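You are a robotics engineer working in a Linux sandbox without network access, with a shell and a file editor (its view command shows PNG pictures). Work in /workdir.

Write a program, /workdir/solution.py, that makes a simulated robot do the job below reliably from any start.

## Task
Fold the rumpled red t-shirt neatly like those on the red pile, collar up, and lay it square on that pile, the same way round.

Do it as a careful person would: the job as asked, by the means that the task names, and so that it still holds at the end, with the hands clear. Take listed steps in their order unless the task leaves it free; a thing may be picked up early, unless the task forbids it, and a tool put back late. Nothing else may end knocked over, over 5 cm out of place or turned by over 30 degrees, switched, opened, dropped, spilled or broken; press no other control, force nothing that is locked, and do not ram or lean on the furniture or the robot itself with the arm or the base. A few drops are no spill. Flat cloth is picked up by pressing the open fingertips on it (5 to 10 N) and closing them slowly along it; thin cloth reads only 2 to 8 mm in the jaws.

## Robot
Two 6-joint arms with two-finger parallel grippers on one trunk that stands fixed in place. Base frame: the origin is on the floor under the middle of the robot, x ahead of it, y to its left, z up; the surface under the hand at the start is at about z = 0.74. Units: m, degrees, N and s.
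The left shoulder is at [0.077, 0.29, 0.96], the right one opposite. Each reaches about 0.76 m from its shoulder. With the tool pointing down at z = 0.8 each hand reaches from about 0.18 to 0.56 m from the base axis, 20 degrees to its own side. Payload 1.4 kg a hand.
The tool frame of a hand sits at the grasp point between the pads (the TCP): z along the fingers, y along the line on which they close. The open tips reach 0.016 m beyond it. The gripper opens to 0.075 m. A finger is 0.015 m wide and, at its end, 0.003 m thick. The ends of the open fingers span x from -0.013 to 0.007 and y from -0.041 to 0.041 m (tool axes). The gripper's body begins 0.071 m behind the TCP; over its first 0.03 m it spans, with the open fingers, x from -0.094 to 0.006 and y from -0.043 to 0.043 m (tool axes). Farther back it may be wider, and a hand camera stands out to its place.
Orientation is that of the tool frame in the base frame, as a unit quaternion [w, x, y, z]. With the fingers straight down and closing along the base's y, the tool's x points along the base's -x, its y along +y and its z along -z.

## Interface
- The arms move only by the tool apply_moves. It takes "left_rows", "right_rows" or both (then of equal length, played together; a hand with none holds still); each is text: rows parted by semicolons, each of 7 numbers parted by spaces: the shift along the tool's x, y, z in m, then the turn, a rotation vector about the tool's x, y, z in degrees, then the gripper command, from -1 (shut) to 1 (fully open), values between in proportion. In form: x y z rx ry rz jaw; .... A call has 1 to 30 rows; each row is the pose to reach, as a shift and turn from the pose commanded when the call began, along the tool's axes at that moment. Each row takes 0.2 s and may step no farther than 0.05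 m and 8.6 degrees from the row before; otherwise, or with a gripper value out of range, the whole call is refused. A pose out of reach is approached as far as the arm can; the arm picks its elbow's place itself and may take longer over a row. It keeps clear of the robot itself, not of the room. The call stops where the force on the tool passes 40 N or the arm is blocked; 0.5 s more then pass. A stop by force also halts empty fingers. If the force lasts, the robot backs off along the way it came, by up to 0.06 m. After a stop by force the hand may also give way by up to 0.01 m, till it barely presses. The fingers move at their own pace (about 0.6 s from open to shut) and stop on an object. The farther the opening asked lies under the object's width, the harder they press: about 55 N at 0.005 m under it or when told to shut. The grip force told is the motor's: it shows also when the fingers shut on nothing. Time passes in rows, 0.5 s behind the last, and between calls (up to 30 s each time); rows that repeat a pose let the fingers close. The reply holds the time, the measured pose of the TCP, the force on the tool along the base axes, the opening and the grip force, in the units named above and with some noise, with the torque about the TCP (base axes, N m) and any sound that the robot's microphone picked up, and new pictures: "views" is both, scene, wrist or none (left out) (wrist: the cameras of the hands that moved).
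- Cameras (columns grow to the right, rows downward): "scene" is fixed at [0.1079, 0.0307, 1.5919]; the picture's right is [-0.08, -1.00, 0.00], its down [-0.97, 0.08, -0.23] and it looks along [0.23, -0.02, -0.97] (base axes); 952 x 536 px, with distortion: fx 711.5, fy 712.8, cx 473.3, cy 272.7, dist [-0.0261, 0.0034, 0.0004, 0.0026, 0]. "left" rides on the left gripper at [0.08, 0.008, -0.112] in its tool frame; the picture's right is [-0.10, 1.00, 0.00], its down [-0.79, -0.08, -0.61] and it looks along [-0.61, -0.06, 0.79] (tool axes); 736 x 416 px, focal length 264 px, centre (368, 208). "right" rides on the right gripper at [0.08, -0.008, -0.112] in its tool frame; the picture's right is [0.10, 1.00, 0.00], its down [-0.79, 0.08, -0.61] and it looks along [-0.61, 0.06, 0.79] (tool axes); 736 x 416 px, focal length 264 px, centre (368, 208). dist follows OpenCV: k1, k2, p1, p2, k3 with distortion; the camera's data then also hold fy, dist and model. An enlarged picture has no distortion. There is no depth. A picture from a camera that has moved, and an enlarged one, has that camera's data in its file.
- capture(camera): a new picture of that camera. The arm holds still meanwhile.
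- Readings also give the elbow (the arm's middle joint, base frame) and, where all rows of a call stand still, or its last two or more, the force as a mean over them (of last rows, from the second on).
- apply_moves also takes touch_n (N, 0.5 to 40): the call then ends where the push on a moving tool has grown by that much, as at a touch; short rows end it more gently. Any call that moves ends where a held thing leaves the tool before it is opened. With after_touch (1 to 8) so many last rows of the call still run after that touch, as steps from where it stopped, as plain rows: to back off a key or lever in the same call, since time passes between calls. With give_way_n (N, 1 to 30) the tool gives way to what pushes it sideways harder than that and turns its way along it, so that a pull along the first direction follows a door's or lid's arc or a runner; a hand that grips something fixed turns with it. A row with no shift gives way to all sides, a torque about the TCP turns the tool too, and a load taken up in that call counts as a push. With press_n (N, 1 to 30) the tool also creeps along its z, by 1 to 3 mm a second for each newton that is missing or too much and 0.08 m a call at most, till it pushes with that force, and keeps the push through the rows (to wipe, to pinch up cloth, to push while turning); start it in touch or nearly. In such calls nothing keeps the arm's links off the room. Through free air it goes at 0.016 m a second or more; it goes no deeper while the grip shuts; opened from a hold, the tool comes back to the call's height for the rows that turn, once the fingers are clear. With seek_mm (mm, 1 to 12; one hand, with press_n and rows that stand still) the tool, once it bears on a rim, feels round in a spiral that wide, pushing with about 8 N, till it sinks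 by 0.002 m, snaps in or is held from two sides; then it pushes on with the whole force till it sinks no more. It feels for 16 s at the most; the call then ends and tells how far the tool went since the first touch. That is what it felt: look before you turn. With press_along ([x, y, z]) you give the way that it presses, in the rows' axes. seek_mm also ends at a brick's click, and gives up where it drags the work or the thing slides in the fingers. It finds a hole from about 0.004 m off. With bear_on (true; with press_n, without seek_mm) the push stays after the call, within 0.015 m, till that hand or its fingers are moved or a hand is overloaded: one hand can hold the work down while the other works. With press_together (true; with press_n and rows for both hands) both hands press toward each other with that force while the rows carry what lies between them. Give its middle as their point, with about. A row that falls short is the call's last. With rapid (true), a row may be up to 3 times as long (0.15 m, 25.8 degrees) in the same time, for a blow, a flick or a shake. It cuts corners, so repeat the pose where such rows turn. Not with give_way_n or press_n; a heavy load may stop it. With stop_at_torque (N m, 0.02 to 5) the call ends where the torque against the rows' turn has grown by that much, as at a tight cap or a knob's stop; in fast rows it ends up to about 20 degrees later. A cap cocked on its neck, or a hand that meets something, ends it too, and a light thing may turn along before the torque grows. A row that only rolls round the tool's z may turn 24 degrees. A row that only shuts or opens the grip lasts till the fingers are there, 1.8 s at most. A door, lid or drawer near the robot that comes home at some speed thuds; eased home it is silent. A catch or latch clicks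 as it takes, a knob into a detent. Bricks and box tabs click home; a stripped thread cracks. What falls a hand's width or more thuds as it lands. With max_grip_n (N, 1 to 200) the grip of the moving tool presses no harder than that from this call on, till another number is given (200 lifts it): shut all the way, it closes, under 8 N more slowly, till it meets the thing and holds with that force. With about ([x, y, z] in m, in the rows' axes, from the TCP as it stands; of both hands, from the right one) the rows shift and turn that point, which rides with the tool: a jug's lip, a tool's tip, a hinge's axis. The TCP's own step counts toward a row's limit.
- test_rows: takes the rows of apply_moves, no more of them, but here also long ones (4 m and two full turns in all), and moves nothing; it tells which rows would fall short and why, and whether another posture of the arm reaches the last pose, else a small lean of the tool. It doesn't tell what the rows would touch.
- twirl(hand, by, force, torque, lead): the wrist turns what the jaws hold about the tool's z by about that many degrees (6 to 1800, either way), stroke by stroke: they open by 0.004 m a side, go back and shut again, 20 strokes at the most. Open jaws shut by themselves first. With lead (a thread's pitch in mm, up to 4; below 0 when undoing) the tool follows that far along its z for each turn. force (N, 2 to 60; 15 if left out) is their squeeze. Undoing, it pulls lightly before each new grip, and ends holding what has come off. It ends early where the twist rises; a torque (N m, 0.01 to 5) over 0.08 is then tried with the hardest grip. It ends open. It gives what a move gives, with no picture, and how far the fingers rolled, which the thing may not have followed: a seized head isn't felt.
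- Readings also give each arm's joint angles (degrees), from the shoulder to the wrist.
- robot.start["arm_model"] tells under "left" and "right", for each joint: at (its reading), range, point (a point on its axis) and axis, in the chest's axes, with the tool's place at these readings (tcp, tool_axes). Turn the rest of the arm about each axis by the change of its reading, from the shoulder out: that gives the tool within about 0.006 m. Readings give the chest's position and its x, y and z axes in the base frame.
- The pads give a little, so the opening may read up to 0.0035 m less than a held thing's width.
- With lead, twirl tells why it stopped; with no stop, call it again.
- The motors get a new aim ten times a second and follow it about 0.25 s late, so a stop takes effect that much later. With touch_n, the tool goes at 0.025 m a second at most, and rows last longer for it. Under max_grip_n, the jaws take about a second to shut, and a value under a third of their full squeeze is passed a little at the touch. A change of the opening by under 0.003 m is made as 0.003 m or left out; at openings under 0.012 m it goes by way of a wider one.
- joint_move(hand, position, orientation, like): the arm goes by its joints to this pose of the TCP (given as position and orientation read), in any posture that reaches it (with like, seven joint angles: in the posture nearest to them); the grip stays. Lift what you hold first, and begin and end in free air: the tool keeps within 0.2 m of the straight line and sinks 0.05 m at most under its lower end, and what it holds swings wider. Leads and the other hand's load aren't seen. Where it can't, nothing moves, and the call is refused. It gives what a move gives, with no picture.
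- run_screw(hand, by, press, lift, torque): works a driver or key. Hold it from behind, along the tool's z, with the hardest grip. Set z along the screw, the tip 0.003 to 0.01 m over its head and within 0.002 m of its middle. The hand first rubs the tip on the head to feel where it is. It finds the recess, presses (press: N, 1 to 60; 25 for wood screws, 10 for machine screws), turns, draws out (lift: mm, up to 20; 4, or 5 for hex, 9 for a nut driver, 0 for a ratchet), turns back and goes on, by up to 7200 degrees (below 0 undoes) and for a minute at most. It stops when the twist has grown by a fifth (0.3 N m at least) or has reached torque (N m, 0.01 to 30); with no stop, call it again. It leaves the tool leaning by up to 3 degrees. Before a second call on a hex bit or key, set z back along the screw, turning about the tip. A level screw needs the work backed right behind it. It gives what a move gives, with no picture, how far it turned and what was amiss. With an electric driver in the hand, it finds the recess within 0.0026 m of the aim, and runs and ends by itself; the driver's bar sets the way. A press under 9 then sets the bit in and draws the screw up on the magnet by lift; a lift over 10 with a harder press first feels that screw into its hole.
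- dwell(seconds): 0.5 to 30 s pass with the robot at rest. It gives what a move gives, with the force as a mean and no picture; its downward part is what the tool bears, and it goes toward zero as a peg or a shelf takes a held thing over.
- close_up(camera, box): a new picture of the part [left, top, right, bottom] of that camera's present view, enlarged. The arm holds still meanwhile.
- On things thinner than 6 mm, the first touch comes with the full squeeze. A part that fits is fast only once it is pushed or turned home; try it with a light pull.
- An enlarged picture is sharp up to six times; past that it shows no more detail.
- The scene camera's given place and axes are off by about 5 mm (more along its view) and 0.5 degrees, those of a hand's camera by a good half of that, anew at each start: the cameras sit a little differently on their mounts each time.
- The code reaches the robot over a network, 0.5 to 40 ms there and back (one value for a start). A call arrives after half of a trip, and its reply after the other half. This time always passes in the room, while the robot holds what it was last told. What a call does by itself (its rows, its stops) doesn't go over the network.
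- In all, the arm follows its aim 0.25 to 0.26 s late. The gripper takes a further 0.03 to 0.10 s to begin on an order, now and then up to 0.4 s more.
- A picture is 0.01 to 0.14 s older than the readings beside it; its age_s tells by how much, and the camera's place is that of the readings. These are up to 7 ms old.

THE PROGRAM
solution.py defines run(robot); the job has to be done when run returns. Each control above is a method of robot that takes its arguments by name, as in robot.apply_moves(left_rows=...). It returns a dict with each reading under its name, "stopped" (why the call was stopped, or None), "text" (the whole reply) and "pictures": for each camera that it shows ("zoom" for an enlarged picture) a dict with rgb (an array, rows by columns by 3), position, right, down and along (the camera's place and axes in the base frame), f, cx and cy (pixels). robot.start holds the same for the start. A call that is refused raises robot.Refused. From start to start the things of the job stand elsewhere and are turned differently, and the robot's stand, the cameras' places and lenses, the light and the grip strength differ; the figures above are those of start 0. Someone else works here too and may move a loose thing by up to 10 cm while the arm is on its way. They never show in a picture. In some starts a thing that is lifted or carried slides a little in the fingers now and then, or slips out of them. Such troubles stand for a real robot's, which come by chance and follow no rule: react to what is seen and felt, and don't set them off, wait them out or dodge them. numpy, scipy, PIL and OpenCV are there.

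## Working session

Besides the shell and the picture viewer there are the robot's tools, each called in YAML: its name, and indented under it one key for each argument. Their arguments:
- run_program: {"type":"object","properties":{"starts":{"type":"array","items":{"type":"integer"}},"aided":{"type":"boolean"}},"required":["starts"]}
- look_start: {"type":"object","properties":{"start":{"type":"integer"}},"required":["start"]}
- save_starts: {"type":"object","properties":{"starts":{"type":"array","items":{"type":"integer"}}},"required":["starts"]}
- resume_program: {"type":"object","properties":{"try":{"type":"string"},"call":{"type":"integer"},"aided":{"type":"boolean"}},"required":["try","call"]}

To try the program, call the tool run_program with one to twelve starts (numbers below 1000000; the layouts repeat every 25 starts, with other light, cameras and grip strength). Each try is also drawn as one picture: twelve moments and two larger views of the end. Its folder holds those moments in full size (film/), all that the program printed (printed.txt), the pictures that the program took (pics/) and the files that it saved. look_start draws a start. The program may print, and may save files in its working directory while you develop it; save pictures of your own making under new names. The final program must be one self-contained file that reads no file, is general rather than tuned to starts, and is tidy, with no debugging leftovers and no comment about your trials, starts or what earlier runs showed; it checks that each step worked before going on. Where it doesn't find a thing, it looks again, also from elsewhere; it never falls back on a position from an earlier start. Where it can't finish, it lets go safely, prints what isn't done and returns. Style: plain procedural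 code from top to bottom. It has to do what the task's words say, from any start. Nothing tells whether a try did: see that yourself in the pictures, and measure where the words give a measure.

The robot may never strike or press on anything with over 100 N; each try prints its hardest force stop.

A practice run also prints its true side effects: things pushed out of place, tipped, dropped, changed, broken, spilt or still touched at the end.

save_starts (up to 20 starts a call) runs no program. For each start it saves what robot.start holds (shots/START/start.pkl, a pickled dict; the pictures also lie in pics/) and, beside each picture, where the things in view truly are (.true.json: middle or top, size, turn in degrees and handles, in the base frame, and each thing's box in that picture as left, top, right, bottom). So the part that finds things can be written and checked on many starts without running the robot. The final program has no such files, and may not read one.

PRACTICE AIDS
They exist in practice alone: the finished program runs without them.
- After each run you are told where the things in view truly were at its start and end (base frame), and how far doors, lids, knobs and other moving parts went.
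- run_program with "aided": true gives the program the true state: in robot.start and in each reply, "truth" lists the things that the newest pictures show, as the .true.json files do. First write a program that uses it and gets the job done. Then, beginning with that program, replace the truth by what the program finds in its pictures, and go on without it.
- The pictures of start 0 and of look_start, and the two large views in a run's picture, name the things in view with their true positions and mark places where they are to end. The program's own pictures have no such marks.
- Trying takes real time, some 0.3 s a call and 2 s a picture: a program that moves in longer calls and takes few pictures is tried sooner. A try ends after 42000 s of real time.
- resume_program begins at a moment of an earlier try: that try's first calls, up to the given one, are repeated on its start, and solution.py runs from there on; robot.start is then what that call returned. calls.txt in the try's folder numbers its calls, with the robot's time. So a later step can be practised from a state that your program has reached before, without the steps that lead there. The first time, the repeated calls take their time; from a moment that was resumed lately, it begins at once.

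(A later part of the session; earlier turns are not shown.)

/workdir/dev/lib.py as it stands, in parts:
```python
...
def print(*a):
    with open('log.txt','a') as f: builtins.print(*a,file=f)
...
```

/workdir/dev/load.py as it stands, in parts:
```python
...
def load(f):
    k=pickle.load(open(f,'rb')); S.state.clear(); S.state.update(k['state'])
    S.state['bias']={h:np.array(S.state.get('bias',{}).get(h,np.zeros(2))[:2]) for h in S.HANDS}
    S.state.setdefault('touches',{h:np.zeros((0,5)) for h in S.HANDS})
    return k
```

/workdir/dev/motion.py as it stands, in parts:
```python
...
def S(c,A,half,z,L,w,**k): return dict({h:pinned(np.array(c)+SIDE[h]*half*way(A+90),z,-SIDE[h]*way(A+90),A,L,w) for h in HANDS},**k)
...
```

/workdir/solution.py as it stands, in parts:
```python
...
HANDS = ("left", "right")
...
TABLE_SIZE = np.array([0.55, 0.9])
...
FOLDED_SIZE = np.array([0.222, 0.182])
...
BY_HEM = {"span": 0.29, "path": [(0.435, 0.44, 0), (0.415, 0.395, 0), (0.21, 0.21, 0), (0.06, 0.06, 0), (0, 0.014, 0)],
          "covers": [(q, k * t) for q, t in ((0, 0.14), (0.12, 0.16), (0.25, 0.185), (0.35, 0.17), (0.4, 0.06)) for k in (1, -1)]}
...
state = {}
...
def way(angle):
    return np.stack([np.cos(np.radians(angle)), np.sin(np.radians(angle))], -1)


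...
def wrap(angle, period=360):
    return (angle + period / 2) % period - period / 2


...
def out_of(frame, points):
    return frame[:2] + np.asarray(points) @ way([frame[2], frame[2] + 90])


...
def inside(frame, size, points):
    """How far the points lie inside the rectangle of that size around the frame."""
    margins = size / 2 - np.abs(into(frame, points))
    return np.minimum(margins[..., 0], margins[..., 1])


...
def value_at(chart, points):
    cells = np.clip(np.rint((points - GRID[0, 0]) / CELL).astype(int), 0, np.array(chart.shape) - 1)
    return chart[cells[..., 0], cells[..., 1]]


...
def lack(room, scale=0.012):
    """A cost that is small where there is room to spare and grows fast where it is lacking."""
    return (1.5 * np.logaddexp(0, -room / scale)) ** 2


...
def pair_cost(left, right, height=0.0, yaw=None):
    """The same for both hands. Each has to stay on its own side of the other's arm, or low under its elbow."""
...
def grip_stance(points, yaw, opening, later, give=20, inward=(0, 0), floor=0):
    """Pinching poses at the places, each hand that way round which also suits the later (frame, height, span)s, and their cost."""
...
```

```bash
cd /workdir; cat dev/seq.py dev/dry.py dev/build.sh dev/final.sh; for r in 072_start30709 072_start30714 072_start30719 072_start955789; do echo == $r; grep -v '^\[[0-9|.]*\]     ' runs/$r/log.txt | cut -c1-220 | grep -E 'SIDES|stance|plan|HEM|strip|JUDGE' | tail -22; done
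```

```text
"""seq.py run: all scene pictures of a run from above"""
import sys; sys.path.insert(0,'/workdir/dev')
from u import *
run=glob.glob(f'/workdir/runs/{sys.argv[1]}')[0]; W=int(sys.argv[3]); y=eval(sys.argv[4]); x=eval(sys.argv[5])
ims=[]
for f in sorted(glob.glob(f'{run}/pics/*scene.png'),key=lambda f:int(os.path.basename(f).split('_')[0]))[2:]:
    im=top(load(f),x=x,y=y,res=(y[1]-y[0])/W,grid=False); cv2.putText(im,os.path.basename(f)[:3],(2,14),0,0.5,(0,255,0),1); ims.append(im)
print(len(ims)); tile(ims,int(sys.argv[2]),'/workdir/pics/a.png')
"dry.py run/k..: kinematics only: the step for that look, and after a side fold the carry"
import os,sys,pickle,glob,numpy as np; sys.path.insert(0,'/workdir'); import solution as S
from solution import *
V='-v' in sys.argv
S.dbg=lambda *a: print('  ',*a) if a[0] in ('plan','insets','HEM','CUFFS') or V and a[0]=='stance' else 0
S.keep=lambda *a,**k:0
def play(paths,rapid=False):
    c={h[0]:round(float(clearance(h,p).min()),3) for h,p in paths.items()}; L,R=(arm_shape(h,paths.get(h,state[h]))[1] for h in HANDS); g=(length(L[:,:,None]-R[:,None])-RADII-RADII[:,None]).min()
    if V or min(c.values())<0.003 or g<0.005: print('    ',c,'gap',round(g,3),*[f"{h[0]} {p[-1][:3]} {p[-1][3:6].round()}" for h,p in paths.items()])
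    if g<0.005:
        L,R=(arm_shape(h,paths.get(h,state[h]))[1] for h in HANDS); D=length(L[:,:,None]-R[:,None])-RADII-RADII[:,None]; i=np.unravel_index(D.argmin(),D.shape)
        print('       row',i[0],'of',len(D),'balls',int(i[1]),int(i[2]),*[f"{h[0]} {p[i[0]][:3]} {p[i[0]][3:6].round()}" for h,p in paths.items()],L[min(i[0],len(L)-1),i[1]],R[min(i[0],len(R)-1),i[2]])
    for h,p in paths.items(): state[h]=p[-1]
    return True
S.play=play; S.measured=lambda h: state[h]; S.holds=lambda h: state[h][6]==0; S.tauten=lambda most: most-0.015
def aim(chart,points,goals):
    hovers={h:pose_at(points[h],.06,g[3],g[6]) for h,g in goals.items()}
    a=points['left']-points['right']
    for h in HANDS: hovers[h][:2]+=SIDE[h]*max(.11-length(a)/2,0)*unit(a)
    return S.travel(stance(hovers)[0])
def gather(goals,m,n): S.move(raised(goals,.05)); S.move(goals); S.move(raised(goals,.025,0)); return True
S.aim=aim; S.gather=gather; S.take_picture=lambda c:0; S.chart_of=lambda *a:0; S.front_marks=lambda *a:None
hl=S.hang_and_lay
def hang(lay,end,side):
    hl(lay,end,side); state['lay']=lay,end,side
S.hang_and_lay=hang
for pat in [a for a in sys.argv[1:] if a!='-v']:
  for f in sorted(glob.glob('/workdir/runs/'+pat+'_look.pkl')):
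    k=pickle.load(open(f,'rb')); state.clear(); state.update(k['state']); state.update(steps=[smooth_by_hem],last=0); print(f[14:])
    state['bias']={h:np.zeros(2) for h in HANDS}; state.setdefault('touches',{h:np.zeros((0,5)) for h in HANDS})
    chart,mask=k['chart'],k['mask']
    if 'TURN' in os.environ:
        dx,dy,da=eval(os.environ['TURN']); c=np.array([.255,.32]); src=into(np.r_[c+[dx,dy],da],GRID)+c; chart,mask=value_at(chart,src),value_at(mask,src)
    shirt=describe(chart,mask)
    if fold_sides(shirt):
        lay,end,side=state['lay']; c=out_of(end,[side*.0725,0]); h=min((end[2]+90,end[2]-90),key=lambda a:abs(wrap(a-state['pile'][2])))
        fold=np.r_[c,h]; print('   fold',fold,'overhang',-inside(state['table'],TABLE_SIZE,out_of(fold,[-.208,-.083])).round(3))
        points,goals=across_strip(fold,.166)
        if goals: print('   ',{h:g[3:6].round() for h,g in goals.items()}); carry_to_pile(dict(shirt,neck=c,frame=fold),points,goals,np.r_[berth()[:2]+state['offset'],state['pile'][2]]); let_go()
    else: smooth_by_hem(shirt)
#!/bin/bash
cd /workdir; cat src/?_*.py > solution.py
#!/bin/bash
cd /workdir; cat src/?_*.py | grep -v '# dbg$' > solution.py
== 072_start30709
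[5|3.4] stance {'right': array([72., 11., 33.])} [(11, 11), (1, 1)]
[131|17.4] stance {'left': array([17.,  0.,  0.])} [(4, 4), (0, 0)]
[233|25.5] plan [ 0.438  0.128 23.156] -> [  0.39   0.36 -75.  ] side 1 cost 6.2
[434|43.8] strip? [  0.44    0.234 -10.82 ] [  0.439   0.234 -15.772] widths [0.128 0.159 0.189 0.214 0.232 0.251 0.265 0.328 0.421 0.44  0.435] ends [-0.245  0.187] neck [ 0.151 -0.015] [2694, 2227]
[434|43.8] plan [  0.501   0.226 -17.209] -> [0.54 0.32 0.  ] side -1 cost 5.2
[435|43.8] stance {'left': array([-10.,  15.,  -3.]), 'right': array([-10.,   5.,  -1.])} [(2, 0), (3, 1), (9, 5), (11, 6)]
[619|68.8] HEM {'left': array([0.249, 0.445]), 'right': array([0.263, 0.161])} 1.1096493605157622
[619|68.8] plan [0.256 0.303 2.828] -> [ 0.225  0.3   -7.5  ] side 1 cost 9.1
[619|68.8] stance {'left': array([ 3., -5., -0.]), 'right': array([-12.,  -5.,   1.])} [(7, 1), (7, 0), (11, 4), (11, 4)]
[794|94.4] strip? [ 0.437  0.269 -9.258] [ 0.437  0.27  -8.863] widths [0.312 0.32  0.321 0.321 0.322 0.324 0.323 0.325 0.359 0.382 0.411] ends [-0.24   0.184] neck [0.157 0.007] [2006, 1598]
[794|94.4] plan [  0.401   0.198 -97.249] -> [  0.45   0.16 -75.  ] side -1 cost 22.3
[794|94.4] SIDES [ 0.437  0.271 -7.98 ] {'left': array([0.588, 0.174]), 'right': array([0.215, 0.222])} 4.978096770131181 22.30309316233864
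[794|94.4] stance {'left': array([-8., 25., -3.]), 'right': array([-38., -20.,  15.])} [(5, 3), (8, 4), (47, 42), (60, 54)]
[1011|120.4] strip? [ 0.459  0.222 12.903] [ 0.458  0.227 17.184] widths [0.159 0.167 0.163 0.164 0.163 0.164 0.163 0.162 0.161 0.168 0.157] ends [-0.248  0.177] neck [0.155 0.006] []
[1011|120.4] stance {'left': array([-77.,   7., -29.]), 'right': array([103.,  -8.,  34.])} [(13, 1), (17, 2), (7, 1), (10, 2)]
[1012|120.4] stance {'left': array([-77.,   8., -34.]), 'right': array([103.,  -8.,  34.])} [(15, 1), (19, 3), (8, 1), (11, 3)]
[1012|120.4] stance {'left': array([-77.,   9., -39.]), 'right': array([103.,  -8.,  34.])} [(14, 1), (19, 3), (8, 1), (11, 3)]
[1012|120.4] stance {'left': array([-77.,   9., -39.]), 'right': array([103.,  -9.,  39.])} [(20, 1), (24, 4), (10, 1), (13, 4)]
[1729|170.7] JUDGE crease 95 size [197.629 204.562] low [-116.813  -88.139] high [106.615 116.423] out 5 neck [93.624 10.043] hull [-37.015  39.294] miss 35 [102.614 101.323]
== 072_start30714
[5|3.2] stance {'right': array([73., 10., 33.])} [(17, 17), (1, 1)]
[98|14.2] stance {'left': array([18.,  0.,  0.])} [(4, 4), (0, 0)]
[212|22.4] plan [ 0.403  0.144 26.028] -> [  0.315   0.32  -37.5  ] side 1 cost 4.6
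[385|38.4] strip? [ 0.422  0.242 35.451] [ 0.418  0.248 26.888] widths [0.198 0.233 0.249 0.261 0.273 0.286 0.3   0.356] ends [-0.223  0.192] neck [ 0.16  -0.004] [2451, 1973]
[385|38.4] plan [ 0.484  0.293 21.113] -> [0.555 0.34  7.5  ] side -1 cost 3.2
[385|38.4] stance {'left': array([13.,  0.,  0.]), 'right': array([35., 33., 23.])} [(5, 3), (44, 41), (11, 8), (50, 47)]
[633|65.8] HEM {'left': array([0.278, 0.419]), 'right': array([0.308, 0.144])} 0.006716471056358785
[634|65.8] plan [0.293 0.282 6.083] -> [ 0.24  0.3  -7.5 ] side 1 cost 8.7
[634|65.8] stance {'left': array([8., 0., 0.]), 'right': array([181.,   0.,   0.])} [(9, 0), (7, 0), (16, 5), (14, 5)]
[873|97.6] strip? [  0.451   0.263 -12.513] [ 0.452  0.271 -7.298] widths [0.319 0.326 0.326 0.326 0.33  0.33  0.33  0.332 0.385 0.414 0.438] ends [-0.244  0.191] neck [0.155 0.029] [2763, 1316]
[873|97.6] plan [  0.412   0.202 -95.911] -> [  0.465   0.14  -75.   ] side -1 cost 23.2
[873|97.6] SIDES [ 0.452  0.27  -9.016] {'left': array([0.6  , 0.182]), 'right': array([0.223, 0.221])} 4.823927306533206 23.20722871194338
[873|97.6] stance {'left': array([-9., 25., -4.]), 'right': array([-38., -18.,  18.])} [(7, 5), (9, 6), (61, 56), (75, 69)]
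[1148|123.3] strip? [ 0.482  0.212 15.934] [ 0.484  0.207 16.565] widths [0.163 0.177 0.17  0.167 0.17  0.169 0.169 0.167 0.168 0.167 0.17 ] ends [-0.252  0.178] neck [ 0.151 -0.012] []
[1148|123.3] stance {'left': array([-74.,   8., -29.]), 'right': array([99., -6., 39.])} [(28, 2), (33, 4), (11, 2), (15, 4)]
[1148|123.3] stance {'left': array([-74.,   8., -29.]), 'right': array([101.,  -8.,  39.])} [(29, 1), (36, 6), (9, 1), (15, 6)]
[1149|123.3] stance {'left': array([-74.,  10., -34.]), 'right': array([101.,  -8.,  39.])} [(30, 1), (37, 7), (8, 2), (14, 7)]
[1149|123.3] stance {'left': array([-74.,  11., -38.]), 'right': array([99., -6., 39.])} [(33, 2), (40, 7), (11, 2), (16, 7)]
[1491|158.2] JUDGE crease 13 size [215.988 216.664] low [-124.012 -119.173] high [98.    97.491] out 17 neck [ 68.015 -11.595] hull [-63.988  -7.214] miss 29 [94.556 98.64 ]
== 072_start30719
[5|3.5] stance {'right': array([71., 10., 28.])} [(6, 6), (1, 1)]
[91|14.2] stance {'left': array([16.,  0.,  0.])} [(4, 4), (0, 0)]
[201|22.4] plan [ 0.44   0.105 21.005] -> [  0.315   0.32  -37.5  ] side 1 cost 4.6
[331|37.3] strip? [ 0.421  0.239 32.062] [ 0.419  0.243 24.371] widths [0.18  0.238 0.255 0.267 0.277 0.287 0.296 0.35 ] ends [-0.22   0.192] neck [ 0.16 -0.01] [2364, 2293]
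[331|37.3] plan [ 0.482  0.288 22.335] -> [0.555 0.34  7.5  ] side -1 cost 3.3
[331|37.3] stance {'left': array([13.,  0.,  0.]), 'right': array([28., 35., 19.])} [(4, 2), (44, 42), (14, 10), (54, 50)]
[598|64.1] HEM {'left': array([0.269, 0.415]), 'right': array([0.303, 0.145])} 0.008959807616109495
[598|64.1] plan [0.286 0.28  7.232] -> [ 0.24  0.3  -7.5 ] side 1 cost 8.7
[598|64.1] stance {'left': array([ 8., -5., -1.]), 'right': array([180.,   0.,   0.])} [(8, 0), (7, 0), (13, 4), (11, 4)]
[767|91.0] strip? [  0.456   0.271 -10.013] [ 0.457  0.28  -4.243] widths [0.301 0.313 0.317 0.316 0.319 0.32  0.322 0.33  0.384 0.404 0.425] ends [-0.243  0.188] neck [0.152 0.028] [2726, 1255]
[767|91.0] plan [  0.418   0.212 -94.867] -> [  0.465   0.14  -75.   ] side -1 cost 22.4
[767|91.0] SIDES [ 0.457  0.279 -5.883] {'left': array([0.606, 0.196]), 'right': array([0.231, 0.228])} 6.054015935215222 22.42550940821352
[767|91.0] stance {'left': array([-6., 25., -3.]), 'right': array([-43., -18.,  17.])} [(7, 5), (9, 6), (59, 53), (68, 62)]
[1123|127.8] strip? [ 0.47   0.2   17.341] [ 0.471  0.199 17.656] widths [0.163 0.179 0.196 0.198 0.191 0.17  0.168 0.168 0.168 0.167 0.165] ends [-0.247  0.178] neck [ 0.154 -0.007] []
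[1123|127.8] stance {'left': array([-73.,   9., -29.]), 'right': array([105.,  -9.,  34.])} [(21, 1), (23, 1), (8, 1), (10, 1)]
[1123|127.8] stance {'left': array([-73.,  10., -33.]), 'right': array([103.,  -8.,  34.])} [(23, 1), (26, 1), (7, 1), (8, 1)]
[1123|127.8] stance {'left': array([-73.,  12., -38.]), 'right': array([103.,  -8.,  34.])} [(29, 1), (31, 1), (10, 1), (10, 1)]
[1124|127.8] stance {'left': array([-73.,  12., -38.]), 'right': array([107., -12.,  38.])} [(31, 1), (34, 2), (8, 1), (10, 2)]
[1124|127.8] stance {'left': array([-73.,  12., -38.]), 'right': array([-68., -10.,  28.])} [(31, 1), (38, 5), (15, 8), (10, 3)]
[1735|171.3] JUDGE crease 30 size [216.723 219.235] low [-115.455 -107.335] high [108.054 111.9  ] out 10 neck [ 68.667 -27.19 ] hull [-54.669  21.956] miss 31 [ 99.4   100.626]
== 072_start955789
[13|14.0] stance {'right': array([73., 10., 34.])} [(20, 20), (1, 1)]
[115|25.1] stance {'left': array([18.,  0.,  0.])} [(4, 4), (0, 0)]
[216|32.8] plan [ 0.407  0.155 24.352] -> [  0.315   0.32  -37.5  ] side 1 cost 4.7
[366|47.9] strip? [ 0.415  0.245 33.613] [ 0.415  0.246 24.417] widths [0.165 0.216 0.244 0.263 0.275 0.285 0.297 0.412] ends [-0.217  0.186] neck [ 0.151 -0.016] [2694, 2349]
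[366|47.9] plan [ 0.483  0.293 19.949] -> [0.555 0.34  7.5  ] side -1 cost 3.1
[366|47.9] stance {'left': array([12.,  0.,  0.]), 'right': array([34., 33., 23.])} [(5, 3), (44, 41), (12, 8), (51, 46)]
[621|75.1] HEM {'left': array([0.265, 0.417]), 'right': array([0.302, 0.145])} 0.014926506449303083
[621|75.1] plan [0.284 0.281 7.792] -> [ 0.24  0.3  -7.5 ] side 1 cost 8.9
[622|75.1] stance {'left': array([ 6., -5., -1.]), 'right': array([179.,   0.,   0.])} [(11, 0), (9, 0), (16, 5), (15, 5)]
[844|105.1] strip? [ 0.452  0.282 -4.728] [ 0.452  0.286 -1.424] widths [0.309 0.309 0.313 0.319 0.325 0.325 0.323 0.321 0.375] ends [-0.24   0.188] neck [0.156 0.023] [2391, 1127]
[844|105.1] plan [  0.421   0.22  -91.517] -> [  0.435   0.16  -82.5  ] side -1 cost 24.4
[844|105.1] SIDES [ 0.452  0.283 -4.63 ] {'left': array([0.614, 0.215]), 'right': array([0.229, 0.225])} 6.0136353664251265 24.367030008339256
[845|105.1] stance {'left': array([-5., 30., -2.]), 'right': array([-42., -19.,  17.])} [(7, 5), (8, 6), (59, 52), (84, 77)]
[1139|132.8] strip? [ 0.454  0.226 11.451] [ 0.456  0.216 10.596] widths [0.173 0.192 0.184 0.177 0.168 0.168 0.168 0.167 0.166 0.165 0.16 ] ends [-0.243  0.185] neck [ 0.157 -0.012] []
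[1140|132.8] stance {'left': array([-79.,   6., -29.]), 'right': array([101.,  -7.,  34.])} [(36, 1), (42, 5), (28, 1), (34, 5)]
[1140|132.8] stance {'left': array([-79.,   7., -34.]), 'right': array([101.,  -7.,  34.])} [(38, 1), (45, 6), (28, 1), (34, 6)]
[1140|132.8] stance {'left': array([-79.,   8., -39.]), 'right': array([99., -6., 35.])} [(42, 1), (49, 7), (28, 1), (34, 7)]
[1140|132.8] stance {'left': array([-79.,   8., -39.]), 'right': array([101.,  -8.,  39.])} [(45, 1), (52, 7), (28, 1), (34, 7)]
```

```bash
cd /workdir; cat dev/fin2.py; python3 dev/fin2.py '072_*'; ls runs/072_start30709 runs/072_start30709/pics runs/072_start30709/film
```

```text
"""fin2.py glob: the film's last frame from above in the true pile's frame, large"""
import sys,glob; sys.path.insert(0,'/workdir'); sys.path.insert(0,'/workdir/dev'); sys.path.insert(0,'/tmp')
import numpy as np, cv2, solution as S, u
from ends import E
T=[]; N=450; r=0.3/N
for d in sorted(glob.glob(f'/workdir/runs/{sys.argv[1]}'),key=lambda s:int(s.split('start')[1])%25):
    n=int(d.split('start')[1]); P,mid,neck=map(np.array,E[n][:3]); P=P+[0,0,90]
    sc=u.load(sorted(glob.glob(d+'/pics/*scene.png'))[-1]); end=cv2.imread(sorted(glob.glob(d+'/film/*.png'))[-1])[20:380]
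    g=np.stack(np.meshgrid((N/2-np.arange(N))*r,(N/2-np.arange(N))*r,indexing='ij'),-1)
    c,w,_=S.project(sc,np.dstack([S.out_of(P,g),np.full((N,N),S.TABLE+.052)]))
    im=cv2.remap(end,((c+.5)*640/952-.5).astype(np.float32),((w+.5)*360/536-.5).astype(np.float32),cv2.INTER_CUBIC)
    px=lambda a,b:(int(N/2-b/r),int(N/2-a/r))
    for m,col in ((0,(0,255,0)),(.025,(255,255,0)),(-.025,(255,255,0))): cv2.rectangle(im,px(.1145+m,.0945+m),px(-.1145-m,-.0945-m),col,1)
    cv2.circle(im,px(*S.into(P,neck)),4,(255,0,0),-1); cv2.putText(im,f'{n} L{n%25}',(2,14),0,0.55,(255,0,0),1); T.append(im)
u.tile(T,4,'/workdir/pics/a.png')
runs/072_start30709:
calls.txt
film
film.png
k01_look.pkl
k02_aim.pkl
k03_look.pkl
k04_aim.pkl
k05_look.pkl
k06_aim.pkl
k07_aim.pkl
k08_look.pkl
k09_aim.pkl
k10_aim.pkl
k11_look.pkl
k12_aim.pkl
k13_aim.pkl
k14_look.pkl
k15_aim.pkl
k16_aim.pkl
k17_laid.pkl
k18_laid.pkl
k19_laid.pkl
k20_final.pkl
log.txt
pics
printed.txt
solution.py

runs/072_start30709/film:
00_0s.png
01_9s.png
02_23s.png
03_36s.png
04_49s.png
05_69s.png
06_79s.png
07_100s.png
08_120s.png
09_135s.png
10_155s.png
11_174s.png

runs/072_start30709/pics:
000_left.json
000_left.png
000_right.json
000_right.png
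000_scene.json
000_scene.png
002_scene.json
002_scene.png
003_scene.json
003_scene.png
005_right.json
005_right.png
017_scene.json
017_scene.png
019_left.json
019_left.png
036_scene.json
036_scene.png
038_left.json
038_left.png
039_right.json
039_right.png
057_scene.json
057_scene.png
059_left.json
059_left.png
060_right.json
060_right.png
074_scene.json
074_scene.png
076_left.json
076_left.png
077_right.json
077_right.png
093_scene.json
093_scene.png
094_zoom.json
094_zoom.png
096_right.json
096_right.png
099_right.json
099_right.png
101_right.json
101_right.png
103_left.json
103_left.png
104_right.json
104_right.png
117_scene.json
117_scene.png
120_scene.json
120_scene.png
123_scene.json
123_scene.png
125_zoom.json
125_zoom.png
127_right.json
127_right.png
```

```bash
cd /workdir; for r in 072_start30709 072_start30714; do echo == $r; sed -n '/insets/,$p' runs/$r/log.txt | cut -c1-330; done
```

```text
== 072_start30709
[1012|120.4] insets [-53, -62, -72, -80]
[1016|125.1]     |r [ 0.617 -0.085  1.023] [-61.  30.  50.] e=[-1. -1. -1.] F=[-6.3, -0.7, -0.6] w=0.0 
[1019|127.8]     |r [ 0.627 -0.002  0.828] [48. 30. 30.] e=[-2. -1.  0.] F=[-12.8, -4.7, 0.3] w=0.0 
[1020|127.8] pile felt [0.646 0.015] 0.00086 True
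[1021|129.4]     |r [ 0.623 -0.01   0.83 ] [55. 40. 10.] e=[0. 0. 1.] F=[-1.4, -1.3, 0.0] w=0.0 
[1021|129.4] pile felt [0.649 0.015] 0.0009239999999999999 False
[1021|129.4] ONTO PILE [ 0.409  0.213 12.903] [ 0.65   0.021 46.14 ]
[1023|132.2]     |l [0.387 0.317 0.796] [-77.   0.  -0.] e=[ 1.  0. -0.] F=[-2.5, -0.4, 1.0] w=0.0747 |r [0.435 0.101 0.804] [104.  20.  10.] e=[-1. -1.  3.] F=[-2.4, -3.4, 1.6] w=0.075 
[1024|132.2] register left offset [ 0.001 -0.007 -0.001] [-0.1 -1.8  2.3] fit 0.95
[1024|132.2] register right offset [ 0.003 -0.006  0.001] [ 0.2 -0.6  2.6] fit 0.91
[1025|134.1]     |l [0.4   0.249 0.787] [-77.   8. -39.] e=[0. 1. 0.] F=[-0.1, 0.2, 1.5] w=0.0747 |r [0.421 0.165 0.791] [103.  -9.  39.] e=[-0. -1.  1.] F=[-9.1, -7.3, 0.1] w=0.075 
[1036|135.2]     |l [0.4   0.248 0.751] [-77.   8. -39.] e=[-0.  0. -0.] F=[-2.0, -1.3, 1.9] w=0.0747 |r [0.422 0.165 0.753] [103. -10.  39.] e=[ 0. -1. -1.] F=[-9.7, -9.4, 2.4] w=0.075 
[1046|135.9]     |l [0.401 0.248 0.747] [-77.   8. -39.] e=[ 1. -1.  2.] F=[-1.0, -0.2, 5.9] w=0.0747 |r [0.422 0.165 0.75 ] [103.  -9.  39.] e=[ 1. -0.  1.] F=[-0.8, 0.4, 1.6] w=0.075 
[1060|136.7]     |l [0.401 0.246 0.747] [-77.   8. -40.] e=[ 1. -2.  4.] F=[-1.5, 1.2, 10.5] w=0.0747 |r [0.422 0.168 0.748] [103. -10.  39.] e=[0. 2. 4.] F=[-3.1, -4.3, 4.5] w=0.075 
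[1075|137.4]     |r [0.422 0.169 0.748] [103. -10.  40.] e=[0. 3. 6.] F=[-8.1, -7.2, 7.2] w=0.075 
[1083|138.1]     |r [0.421 0.17  0.748] [103. -10.  40.] e=[-1.  4.  8.] F=[2.4, 0.5, 6.8] w=0.075 
[1083|138.1] touch left 0 expected -3
[1083|138.1] touch right 1 expected 0
[1118|139.9]     |l [0.403 0.245 0.748] [-77.   8. -41.] e=[ 4. -5.  4.] F=[-2.9, -1.3, 5.3] w=0.0069 |r [0.423 0.172 0.748] [104. -10.  41.] e=[1. 8. 7.] F=[7.2, 5.6, 3.0] w=0.0069 
[1134|140.6]     |l [0.401 0.246 0.762] [-77.   8. -40.] e=[ 1. -2. -0.] F=[-0.3, 0.2, -2.3] w=0.0069 |r [0.421 0.168 0.764] [103. -10.  39.] e=[-1.  2. -1.] F=[-6.5, -6.0, -1.0] w=0.0069 
[1244|145.1]     |l [0.68  0.115 1.022] [-55.  49. -30.] e=[-0.  0. -1.] F=[-2.3, 1.4, -1.8] w=0.0066 |r [0.744 0.06  1.032] [135.  59.  61.] e=[-1.  4. -5.] F=[-13.4, -5.3, -0.8] w=0.0063 
[1326|148.5]     |l [ 0.56  -0.015  0.794] [-48.  41. -30.] e=[6. 1. 5.] F=[-1.4, 1.7, 3.4] w=0.0066 |r [ 0.62  -0.073  0.802] [142.  30.  51.] e=[1. 2. 3.] F=[3.9, 0.7, 1.2] w=0.0063 
[1328|148.5] marks [ 0.053 -0.035] wanted [0.079, np.float64(-0.00011476061107646221)]
[1404|151.9]     |l [0.68  0.115 1.021] [-54.  50. -30.] e=[-0. -0. -2.] F=[-10.8, 3.6, -5.5] w=0.0066 |r [0.743 0.058 1.033] [136.  59.  60.] e=[-2.  2. -4.] F=[5.3, 3.2, -1.0] w=0.0063 
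[1492|155.4]     |l [0.552 0.018 0.792] [-51.  51. -40.] e=[ 3. -0.  4.] F=[1.9, 0.6, 3.1] w=0.0066 |r [ 0.613 -0.036  0.801] [139.  20.  31.] e=[-0.  5.  2.] F=[7.2, 2.4, 0.6] w=0.0063 
[1494|155.4] marks [ 0.059 -0.006] wanted [0.079, np.float64(-0.00011476061107646221)]
[1586|158.9]     |l [0.667 0.143 1.019] [-54.  50. -30.] e=[-2. -1. -4.] F=[3.4, -0.9, -3.0] w=0.0066 |r [0.731 0.086 1.032] [136.  59.  60.] e=[-2.  1. -4.] F=[13.8, 8.1, -1.0] w=0.006 
[1586|158.9] !! tight right [  0.741   0.1     1.036 143.887  58.624  75.063   0.   ] -0.002
[1683|162.8]     |l [0.558 0.032 0.79 ] [-54.  50. -30.] e=[ 2. -1.  3.] F=[1.3, -0.9, 3.1] w=0.0066 |r [ 0.62  -0.022  0.802] [142.  20.  41.] e=[-1.  4.  3.] F=[7.3, 3.3, -2.1] w=0.0051 
[1684|162.8] marks [ 0.081 -0.001] wanted [0.079, np.float64(-0.00011476061107646221)]
[1726|167.3]     |l [0.202 0.56  0.961] [-8.  0.  0.] e=[2. 0. 1.] F=[-1.5, 0.3, 0.4] w=0.0336 |r [ 0.143 -0.58   0.963] [-4.  0.  0.] e=[ 3. -0.  3.] F=[-2.2, 3.1, -2.7] w=0.0342 
[1729|170.7]     |r [ 0.616 -0.086  1.028] [-61.  30.  50.] e=[-1. -2.  4.] F=[-9.5, -0.6, -1.3] w=0.0 
[1729|170.7] JUDGE crease 95 size [197.629 204.562] low [-116.813  -88.139] high [106.615 116.423] out 5 neck [93.624 10.043] hull [-37.015  39.294] miss 35 [102.614 101.323]
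[1731|174.2]     |r [ 0.142 -0.577  0.957] [-61.   0.   0.] e=[ 2.  3. -3.] F=[0.7, -3.5, 1.8] w=0.0351 
== 072_start30714
[1149|123.3] insets [-49, -61, -72, -79]
[1152|127.8]     |r [ 0.62  -0.093  1.025] [-62.  30.  50.] e=[-4.  2.  2.] F=[-6.9, 0.4, -1.5] w=0.0 
[1155|130.6]     |r [0.625 0.01  0.844] [48. 30. 30.] e=[-0.  0.  1.] F=[8.6, 4.4, 0.8] w=0.0 
[1156|130.6] pile felt [0.657 0.027] 0.000976 False
[1156|130.6] ONTO PILE [ 0.433  0.198 15.934] [ 0.655  0.027 46.267]
[1158|133.5]     |l [0.393 0.319 0.801] [-74.  -0.  -0.] e=[-2. -2.  3.] F=[0.0, -0.7, 2.2] w=0.0745 |r [0.455 0.113 0.811] [100.  20.  10.] e=[0. 3. 1.] F=[0.1, -0.4, 2.4] w=0.0749 
[1158|133.5] register left offset [-0.007  0.012 -0.   ] [ 1.  -1.9 -1.4] fit 0.99
[1159|133.5] register right offset [-0.009  0.022  0.005] [-1.9  1.4 -2.7] fit 0.96
[1160|135.4]     |l [0.414 0.253 0.786] [-74.  10. -39.] e=[-0. -1. -0.] F=[1.0, -0.5, 0.8] w=0.0745 |r [0.435 0.176 0.806] [99. -5. 40.] e=[-1.  1.  2.] F=[-10.3, -8.6, 1.1] w=0.0749 
[1170|136.6]     |l [0.414 0.255 0.751] [-74.  10. -39.] e=[ 1. -0.  0.] F=[0.8, 1.4, 1.8] w=0.0745 |r [0.435 0.177 0.77 ] [99. -5. 40.] e=[-1.  1.  1.] F=[-0.9, 0.1, 1.9] w=0.0749 
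[1180|137.3]     |l [0.414 0.255 0.746] [-74.  10. -39.] e=[1. 0. 0.] F=[-0.7, -0.1, 2.6] w=0.0745 |r [0.436 0.176 0.765] [99. -5. 40.] e=[-0.  0.  1.] F=[-8.6, -7.7, 3.1] w=0.0749 
[1190|138.1]     |l [0.415 0.253 0.743] [-74.  10. -40.] e=[ 1. -1.  3.] F=[-1.6, 0.7, 5.7] w=0.0745 |r [0.437 0.178 0.764] [99. -5. 40.] e=[1. 2. 5.] F=[4.4, 4.8, 2.7] w=0.0749 
[1213|138.8]     |l [0.415 0.251 0.742] [-73.  10. -41.] e=[ 2. -4.  4.] F=[-1.8, 1.2, 9.9] w=0.0745 |r [0.437 0.179 0.763] [99. -5. 40.] e=[1. 3. 6.] F=[-4.5, -4.2, 5.0] w=0.0749 
[1225|139.5]     |r [0.438 0.18  0.763] [100.  -5.  41.] e=[2. 4. 8.] F=[-5.4, -5.4, 6.7] w=0.0749 
[1240|140.2]     |l [0.415 0.25  0.742] [-73.  10. -41.] e=[ 1. -5.  6.] F=[-2.8, 2.1, 11.1] w=0.0745 
[1240|140.2] touch left -5 expected -3
[1240|140.2] touch right 16 expected 15
[1278|142.0]     |l [0.416 0.25  0.742] [-74.  10. -41.] e=[ 3. -7.  5.] F=[-2.5, -0.4, 6.4] w=0.0073 |r [0.44  0.181 0.764] [100.  -4.  42.] e=[4. 7. 8.] F=[7.4, 6.3, 3.0] w=0.0073 
[1302|142.7]     |l [0.414 0.253 0.762] [-74.  10. -39.] e=[ 0. -2.  0.] F=[1.3, 0.4, -3.9] w=0.0073 |r [0.437 0.178 0.781] [100.  -5.  40.] e=[1. 2. 1.] F=[-9.3, -8.1, 1.9] w=0.0073 
[1378|146.9]     |l [0.677 0.115 1.022] [-53.  50. -30.] e=[-2.  2. -3.] F=[-11.0, 4.1, -4.6] w=0.007 |r [0.743 0.063 1.061] [135.  60.  61.] e=[-1.  4.  8.] F=[-12.2, -4.9, -0.5] w=0.007 
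[1449|150.4]     |l [ 0.564 -0.011  0.796] [-46.  41. -30.] e=[5. 1. 5.] F=[0.2, 0.4, 2.9] w=0.007 |r [ 0.625 -0.064  0.818] [134.  11.  41.] e=[1. 3. 5.] F=[6.7, 1.9, -0.3] w=0.007 
[1450|150.4] marks [ 0.076 -0.009] wanted [0.079, np.float64(-0.012528535051747468)]
[1487|154.8]     |l [0.202 0.559 0.958] [-8.  0.  0.] e=[ 2. -1. -2.] F=[2.1, 2.4, 0.9] w=0.0339 |r [ 0.139 -0.578  0.957] [-4. -0.  0.] e=[-1.  2. -3.] F=[2.6, -4.5, 1.9] w=0.0339 
[1490|158.2]     |r [ 0.623 -0.095  1.021] [-62.  30.  50.] e=[-1.  0. -2.] F=[-6.9, 0.3, -2.1] w=0.0 
[1491|158.2] JUDGE crease 13 size [215.988 216.664] low [-124.012 -119.173] high [98.    97.491] out 17 neck [ 68.015 -11.595] hull [-63.988  -7.214] miss 29 [94.556 98.64 ]
[1493|161.7]     |r [ 0.139 -0.58   0.963] [-62.   0.   0.] e=[-1. -0.  3.] F=[0.7, -3.8, 1.9] w=0.035 
```

```bash
cd /workdir; cat > /tmp/v72.py <<'E'
import sys,glob,cv2,numpy as np
rows=[]
for r in sys.argv[1:]:
    d=glob.glob('/workdir/runs/'+r)[0]
    Z=sorted(glob.glob(d+'/pics/*_zoom.png'))
    R=sorted(glob.glob(d+'/pics/*_right.png'))[-1]
    ims=[cv2.imread(z) for z in Z[-2:]]+[cv2.imread(R)[:,150:-150]]
    ims=[cv2.resize(i,(int(i.shape[1]*400/i.shape[0]),400)) for i in ims]
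    row=np.hstack(ims); row=np.pad(row,((0,0),(0,max(0,1400-row.shape[1])),(0,0)))[:,:1400]; cv2.putText(row,r,(4,16),0,.6,(0,255,0),1); rows.append(row)
cv2.imwrite('/workdir/pics/a.png',np.vstack(rows))
E
python3 /tmp/v72.py 072_start30709 072_start30714 072_start30719
```

```text
(no output)
```

View /workdir/pics/a.png

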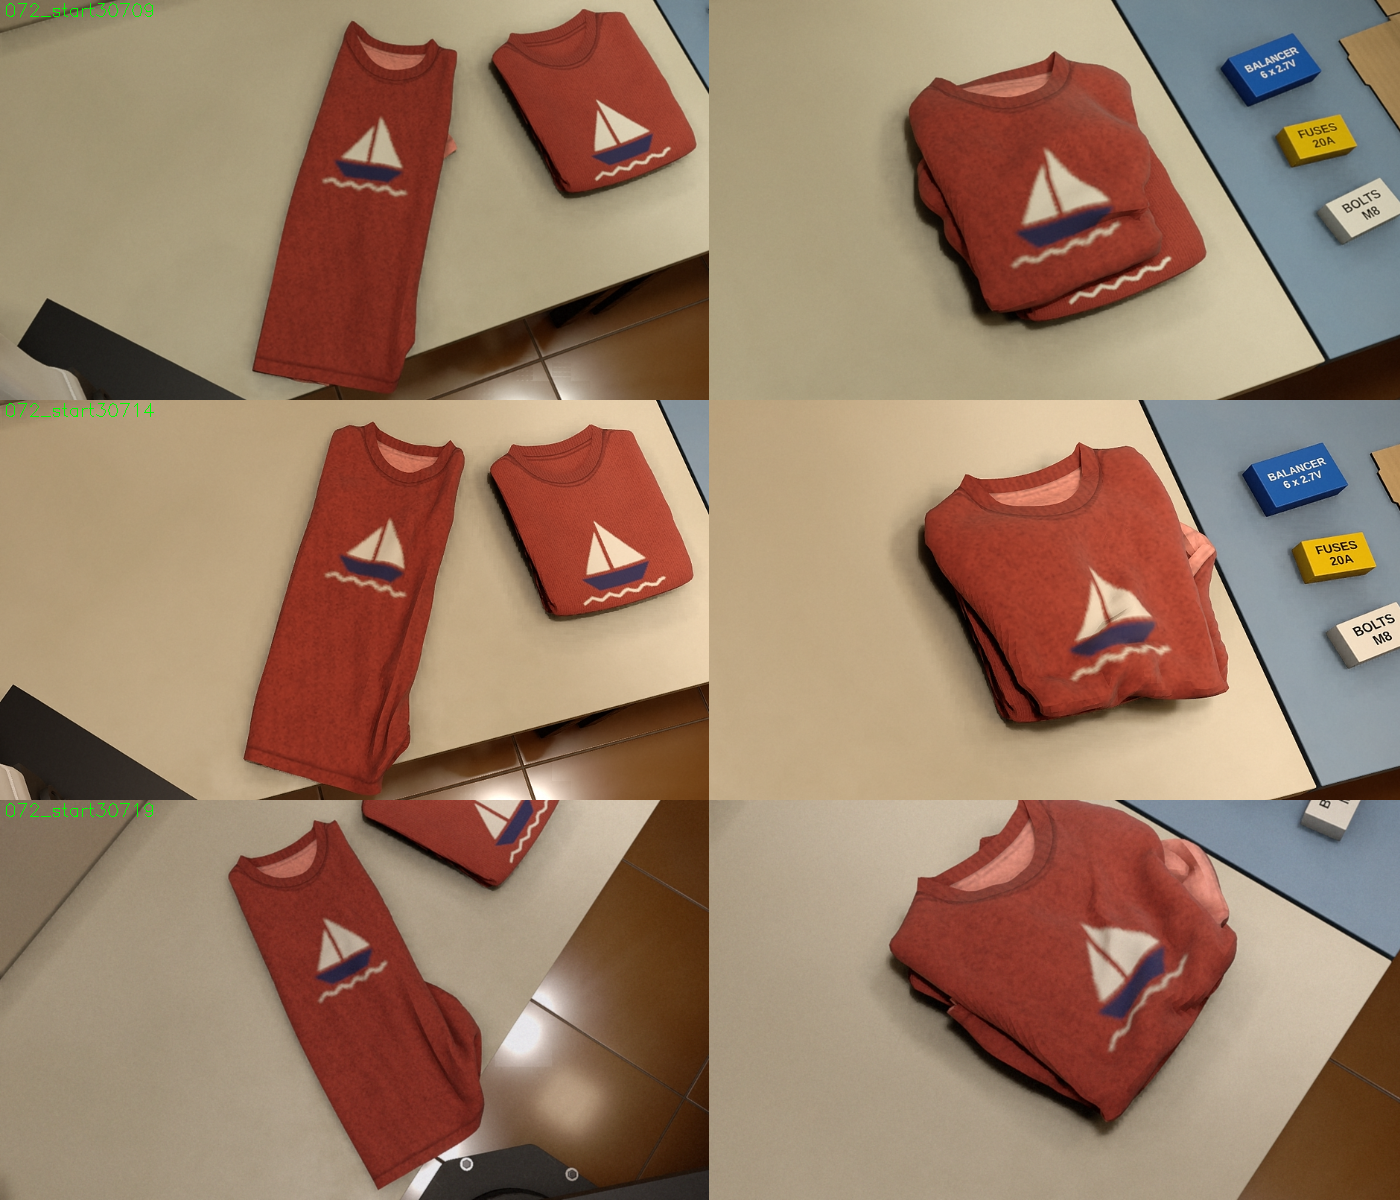

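```bash
cd /workdir; cat > /tmp/pl.py <<'E'
import os,sys,pickle,glob,numpy as np; sys.path.insert(0,'/workdir'); import solution as S
from solution import *
S.dbg=lambda *a:0
f=glob.glob('/workdir/runs/'+sys.argv[1]+'_look.pkl')[0]
k=pickle.load(open(f,'rb')); state.clear(); state.update(k['state']); print('table',state['table'],'pile',state['pile'],'offset',state['offset'])
lay=BY_HEM; side=1
for x in (0.21,0.225,0.24,0.255):
  for y in (0.24,0.26,0.28,0.3):
    for h in (-7.5,-3.75,0,3.75):
        fr=np.array([x,y,h]); ahead,aside=way(h),way(h+90); c=[]
        for toward,height,_ in (lay['path'][0],max(lay['path'][1:]),lay['path'][-1]):
            m=fr[:2]+toward*ahead; c.append(float(pair_cost(m+.145*aside,m-.145*aside,height)))
        places=[out_of(fr,p) for p in lay['covers']]; mid=np.mean(places,0)
        pc=sum(min(lack(-np.maximum(*inside(state['pile'],FOLDED_SIZE,np.array([p,(p+mid)/2])))-0.015),60) for p in places)
        oh=sum(0.3*lack(inside(state['table'],TABLE_SIZE,p)) for p in places)
        vw=sum(0.03*lack(value_at(state['in view'],p),0.03) for p in places)
        L,R=out_of(fr,[.37,-.08]),out_of(fr,[0,-.085]); g=1.5*pair_cost(L,R,0,h)
        tot=sum(c)+pc+oh+vw+g
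        if tot<16:
            pts={'left':L,'right':R}; goals,cost=grip_stance(pts,h,0.038,())
            print(fr,'path',np.round(c,1),'pile %.1f over %.1f (%.0f mm) view %.1f grip %.1f total %.1f'%(pc,oh,-1000*inside(state['table'],TABLE_SIZE,out_of(fr,[-.021,-.157])),vw,g,tot),'skew',goals and [round(wrap(goals[a][3]-h,180)) for a in HANDS],round(cost))
E
python3 /tmp/pl.py '072_start30714/k08'; python3 /tmp/pl.py '069_start8122/k08'
```

```text
table [ 0.498  0.272 44.728] pile [ 0.657  0.018 47.202] offset [-0.003  0.007]
[ 0.21  0.28 -3.75] path [0.1 0.  2. ] pile 0.1 over 4.1 (55 mm) view 0.0 grip 9.2 total 15.4 skew [0, -22] 2
[0.21 0.28 0.  ] path [2.2 0.1 1.2] pile 0.0 over 2.7 (49 mm) view 0.0 grip 8.4 total 14.6 skew [0, -30] 3
[ 0.21  0.3  -3.75] path [0.5 0.  2. ] pile 0.0 over 1.4 (41 mm) view 0.0 grip 8.8 total 12.7 skew [0, -30] 3
[ 0.225  0.26  -3.75 ] path [0.1 0.  0.3] pile 1.6 over 5.0 (58 mm) view 0.0 grip 8.4 total 15.4 skew [-8, -22] 3
[0.225 0.26  0.   ] path [2.4 0.1 0.1] pile 0.7 over 3.4 (52 mm) view 0.0 grip 7.5 total 14.1 skew [-15, -22] 3
[ 0.225  0.28  -7.5  ] path [0. 0. 1.] pile 0.6 over 3.0 (50 mm) view 0.0 grip 6.7 total 11.2 skew [0, -22] 3
[ 0.225  0.28  -3.75 ] path [0.5 0.  0.3] pile 0.3 over 1.9 (44 mm) view 0.0 grip 7.0 total 10.0 skew [0, -30] 3
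[0.225 0.28  0.   ] path [6.5 0.3 0.1] pile 0.1 over 1.1 (38 mm) view 0.0 grip 7.1 total 15.4 skew [0, -30] 3
[ 0.225  0.3   -7.5  ] path [0.1 0.  1. ] pile 0.1 over 0.9 (36 mm) view 0.0 grip 7.1 total 9.1 skew [0, -30] 3
[ 0.225  0.3   -3.75 ] path [2.  0.1 0.3] pile 0.0 over 0.5 (30 mm) view 0.0 grip 8.1 total 11.0 skew [0, -30] 3
[ 0.24  0.26 -3.75] path [0.6 0.  0. ] pile 4.9 over 2.5 (48 mm) view 0.0 grip 6.8 total 14.8 skew [-8, -22] 3
[ 0.24  0.28 -7.5 ] path [0.1 0.  0.1] pile 2.2 over 1.3 (39 mm) view 0.0 grip 6.6 total 10.2 skew [-8, -22] 3
[ 0.24  0.28 -3.75] path [2.2 0.1 0. ] pile 1.2 over 0.7 (34 mm) view 0.0 grip 6.8 total 10.9 skew [0, -30] 3
[ 0.24  0.3  -7.5 ] path [0.4 0.  0.1] pile 0.4 over 0.3 (25 mm) view 0.0 grip 7.4 total 8.7 skew [0, -30] 3
[ 0.24  0.3  -3.75] path [6.1 0.3 0. ] pile 0.2 over 0.1 (20 mm) view 0.0 grip 8.5 total 15.3 skew [0, -38] 4
[ 0.255  0.28  -7.5  ] path [0.5 0.  0. ] pile 6.3 over 0.4 (29 mm) view 0.0 grip 8.3 total 15.6 skew [-7, -30] 4
[ 0.255  0.3   -7.5  ] path [1.8 0.1 0. ] pile 1.6 over 0.1 (14 mm) view 0.0 grip 8.6 total 12.2 skew [-8, -38] 5
table [ 0.407  0.274 44.971] pile [ 0.574  0.021 47.257] offset [0.003 0.005]
```

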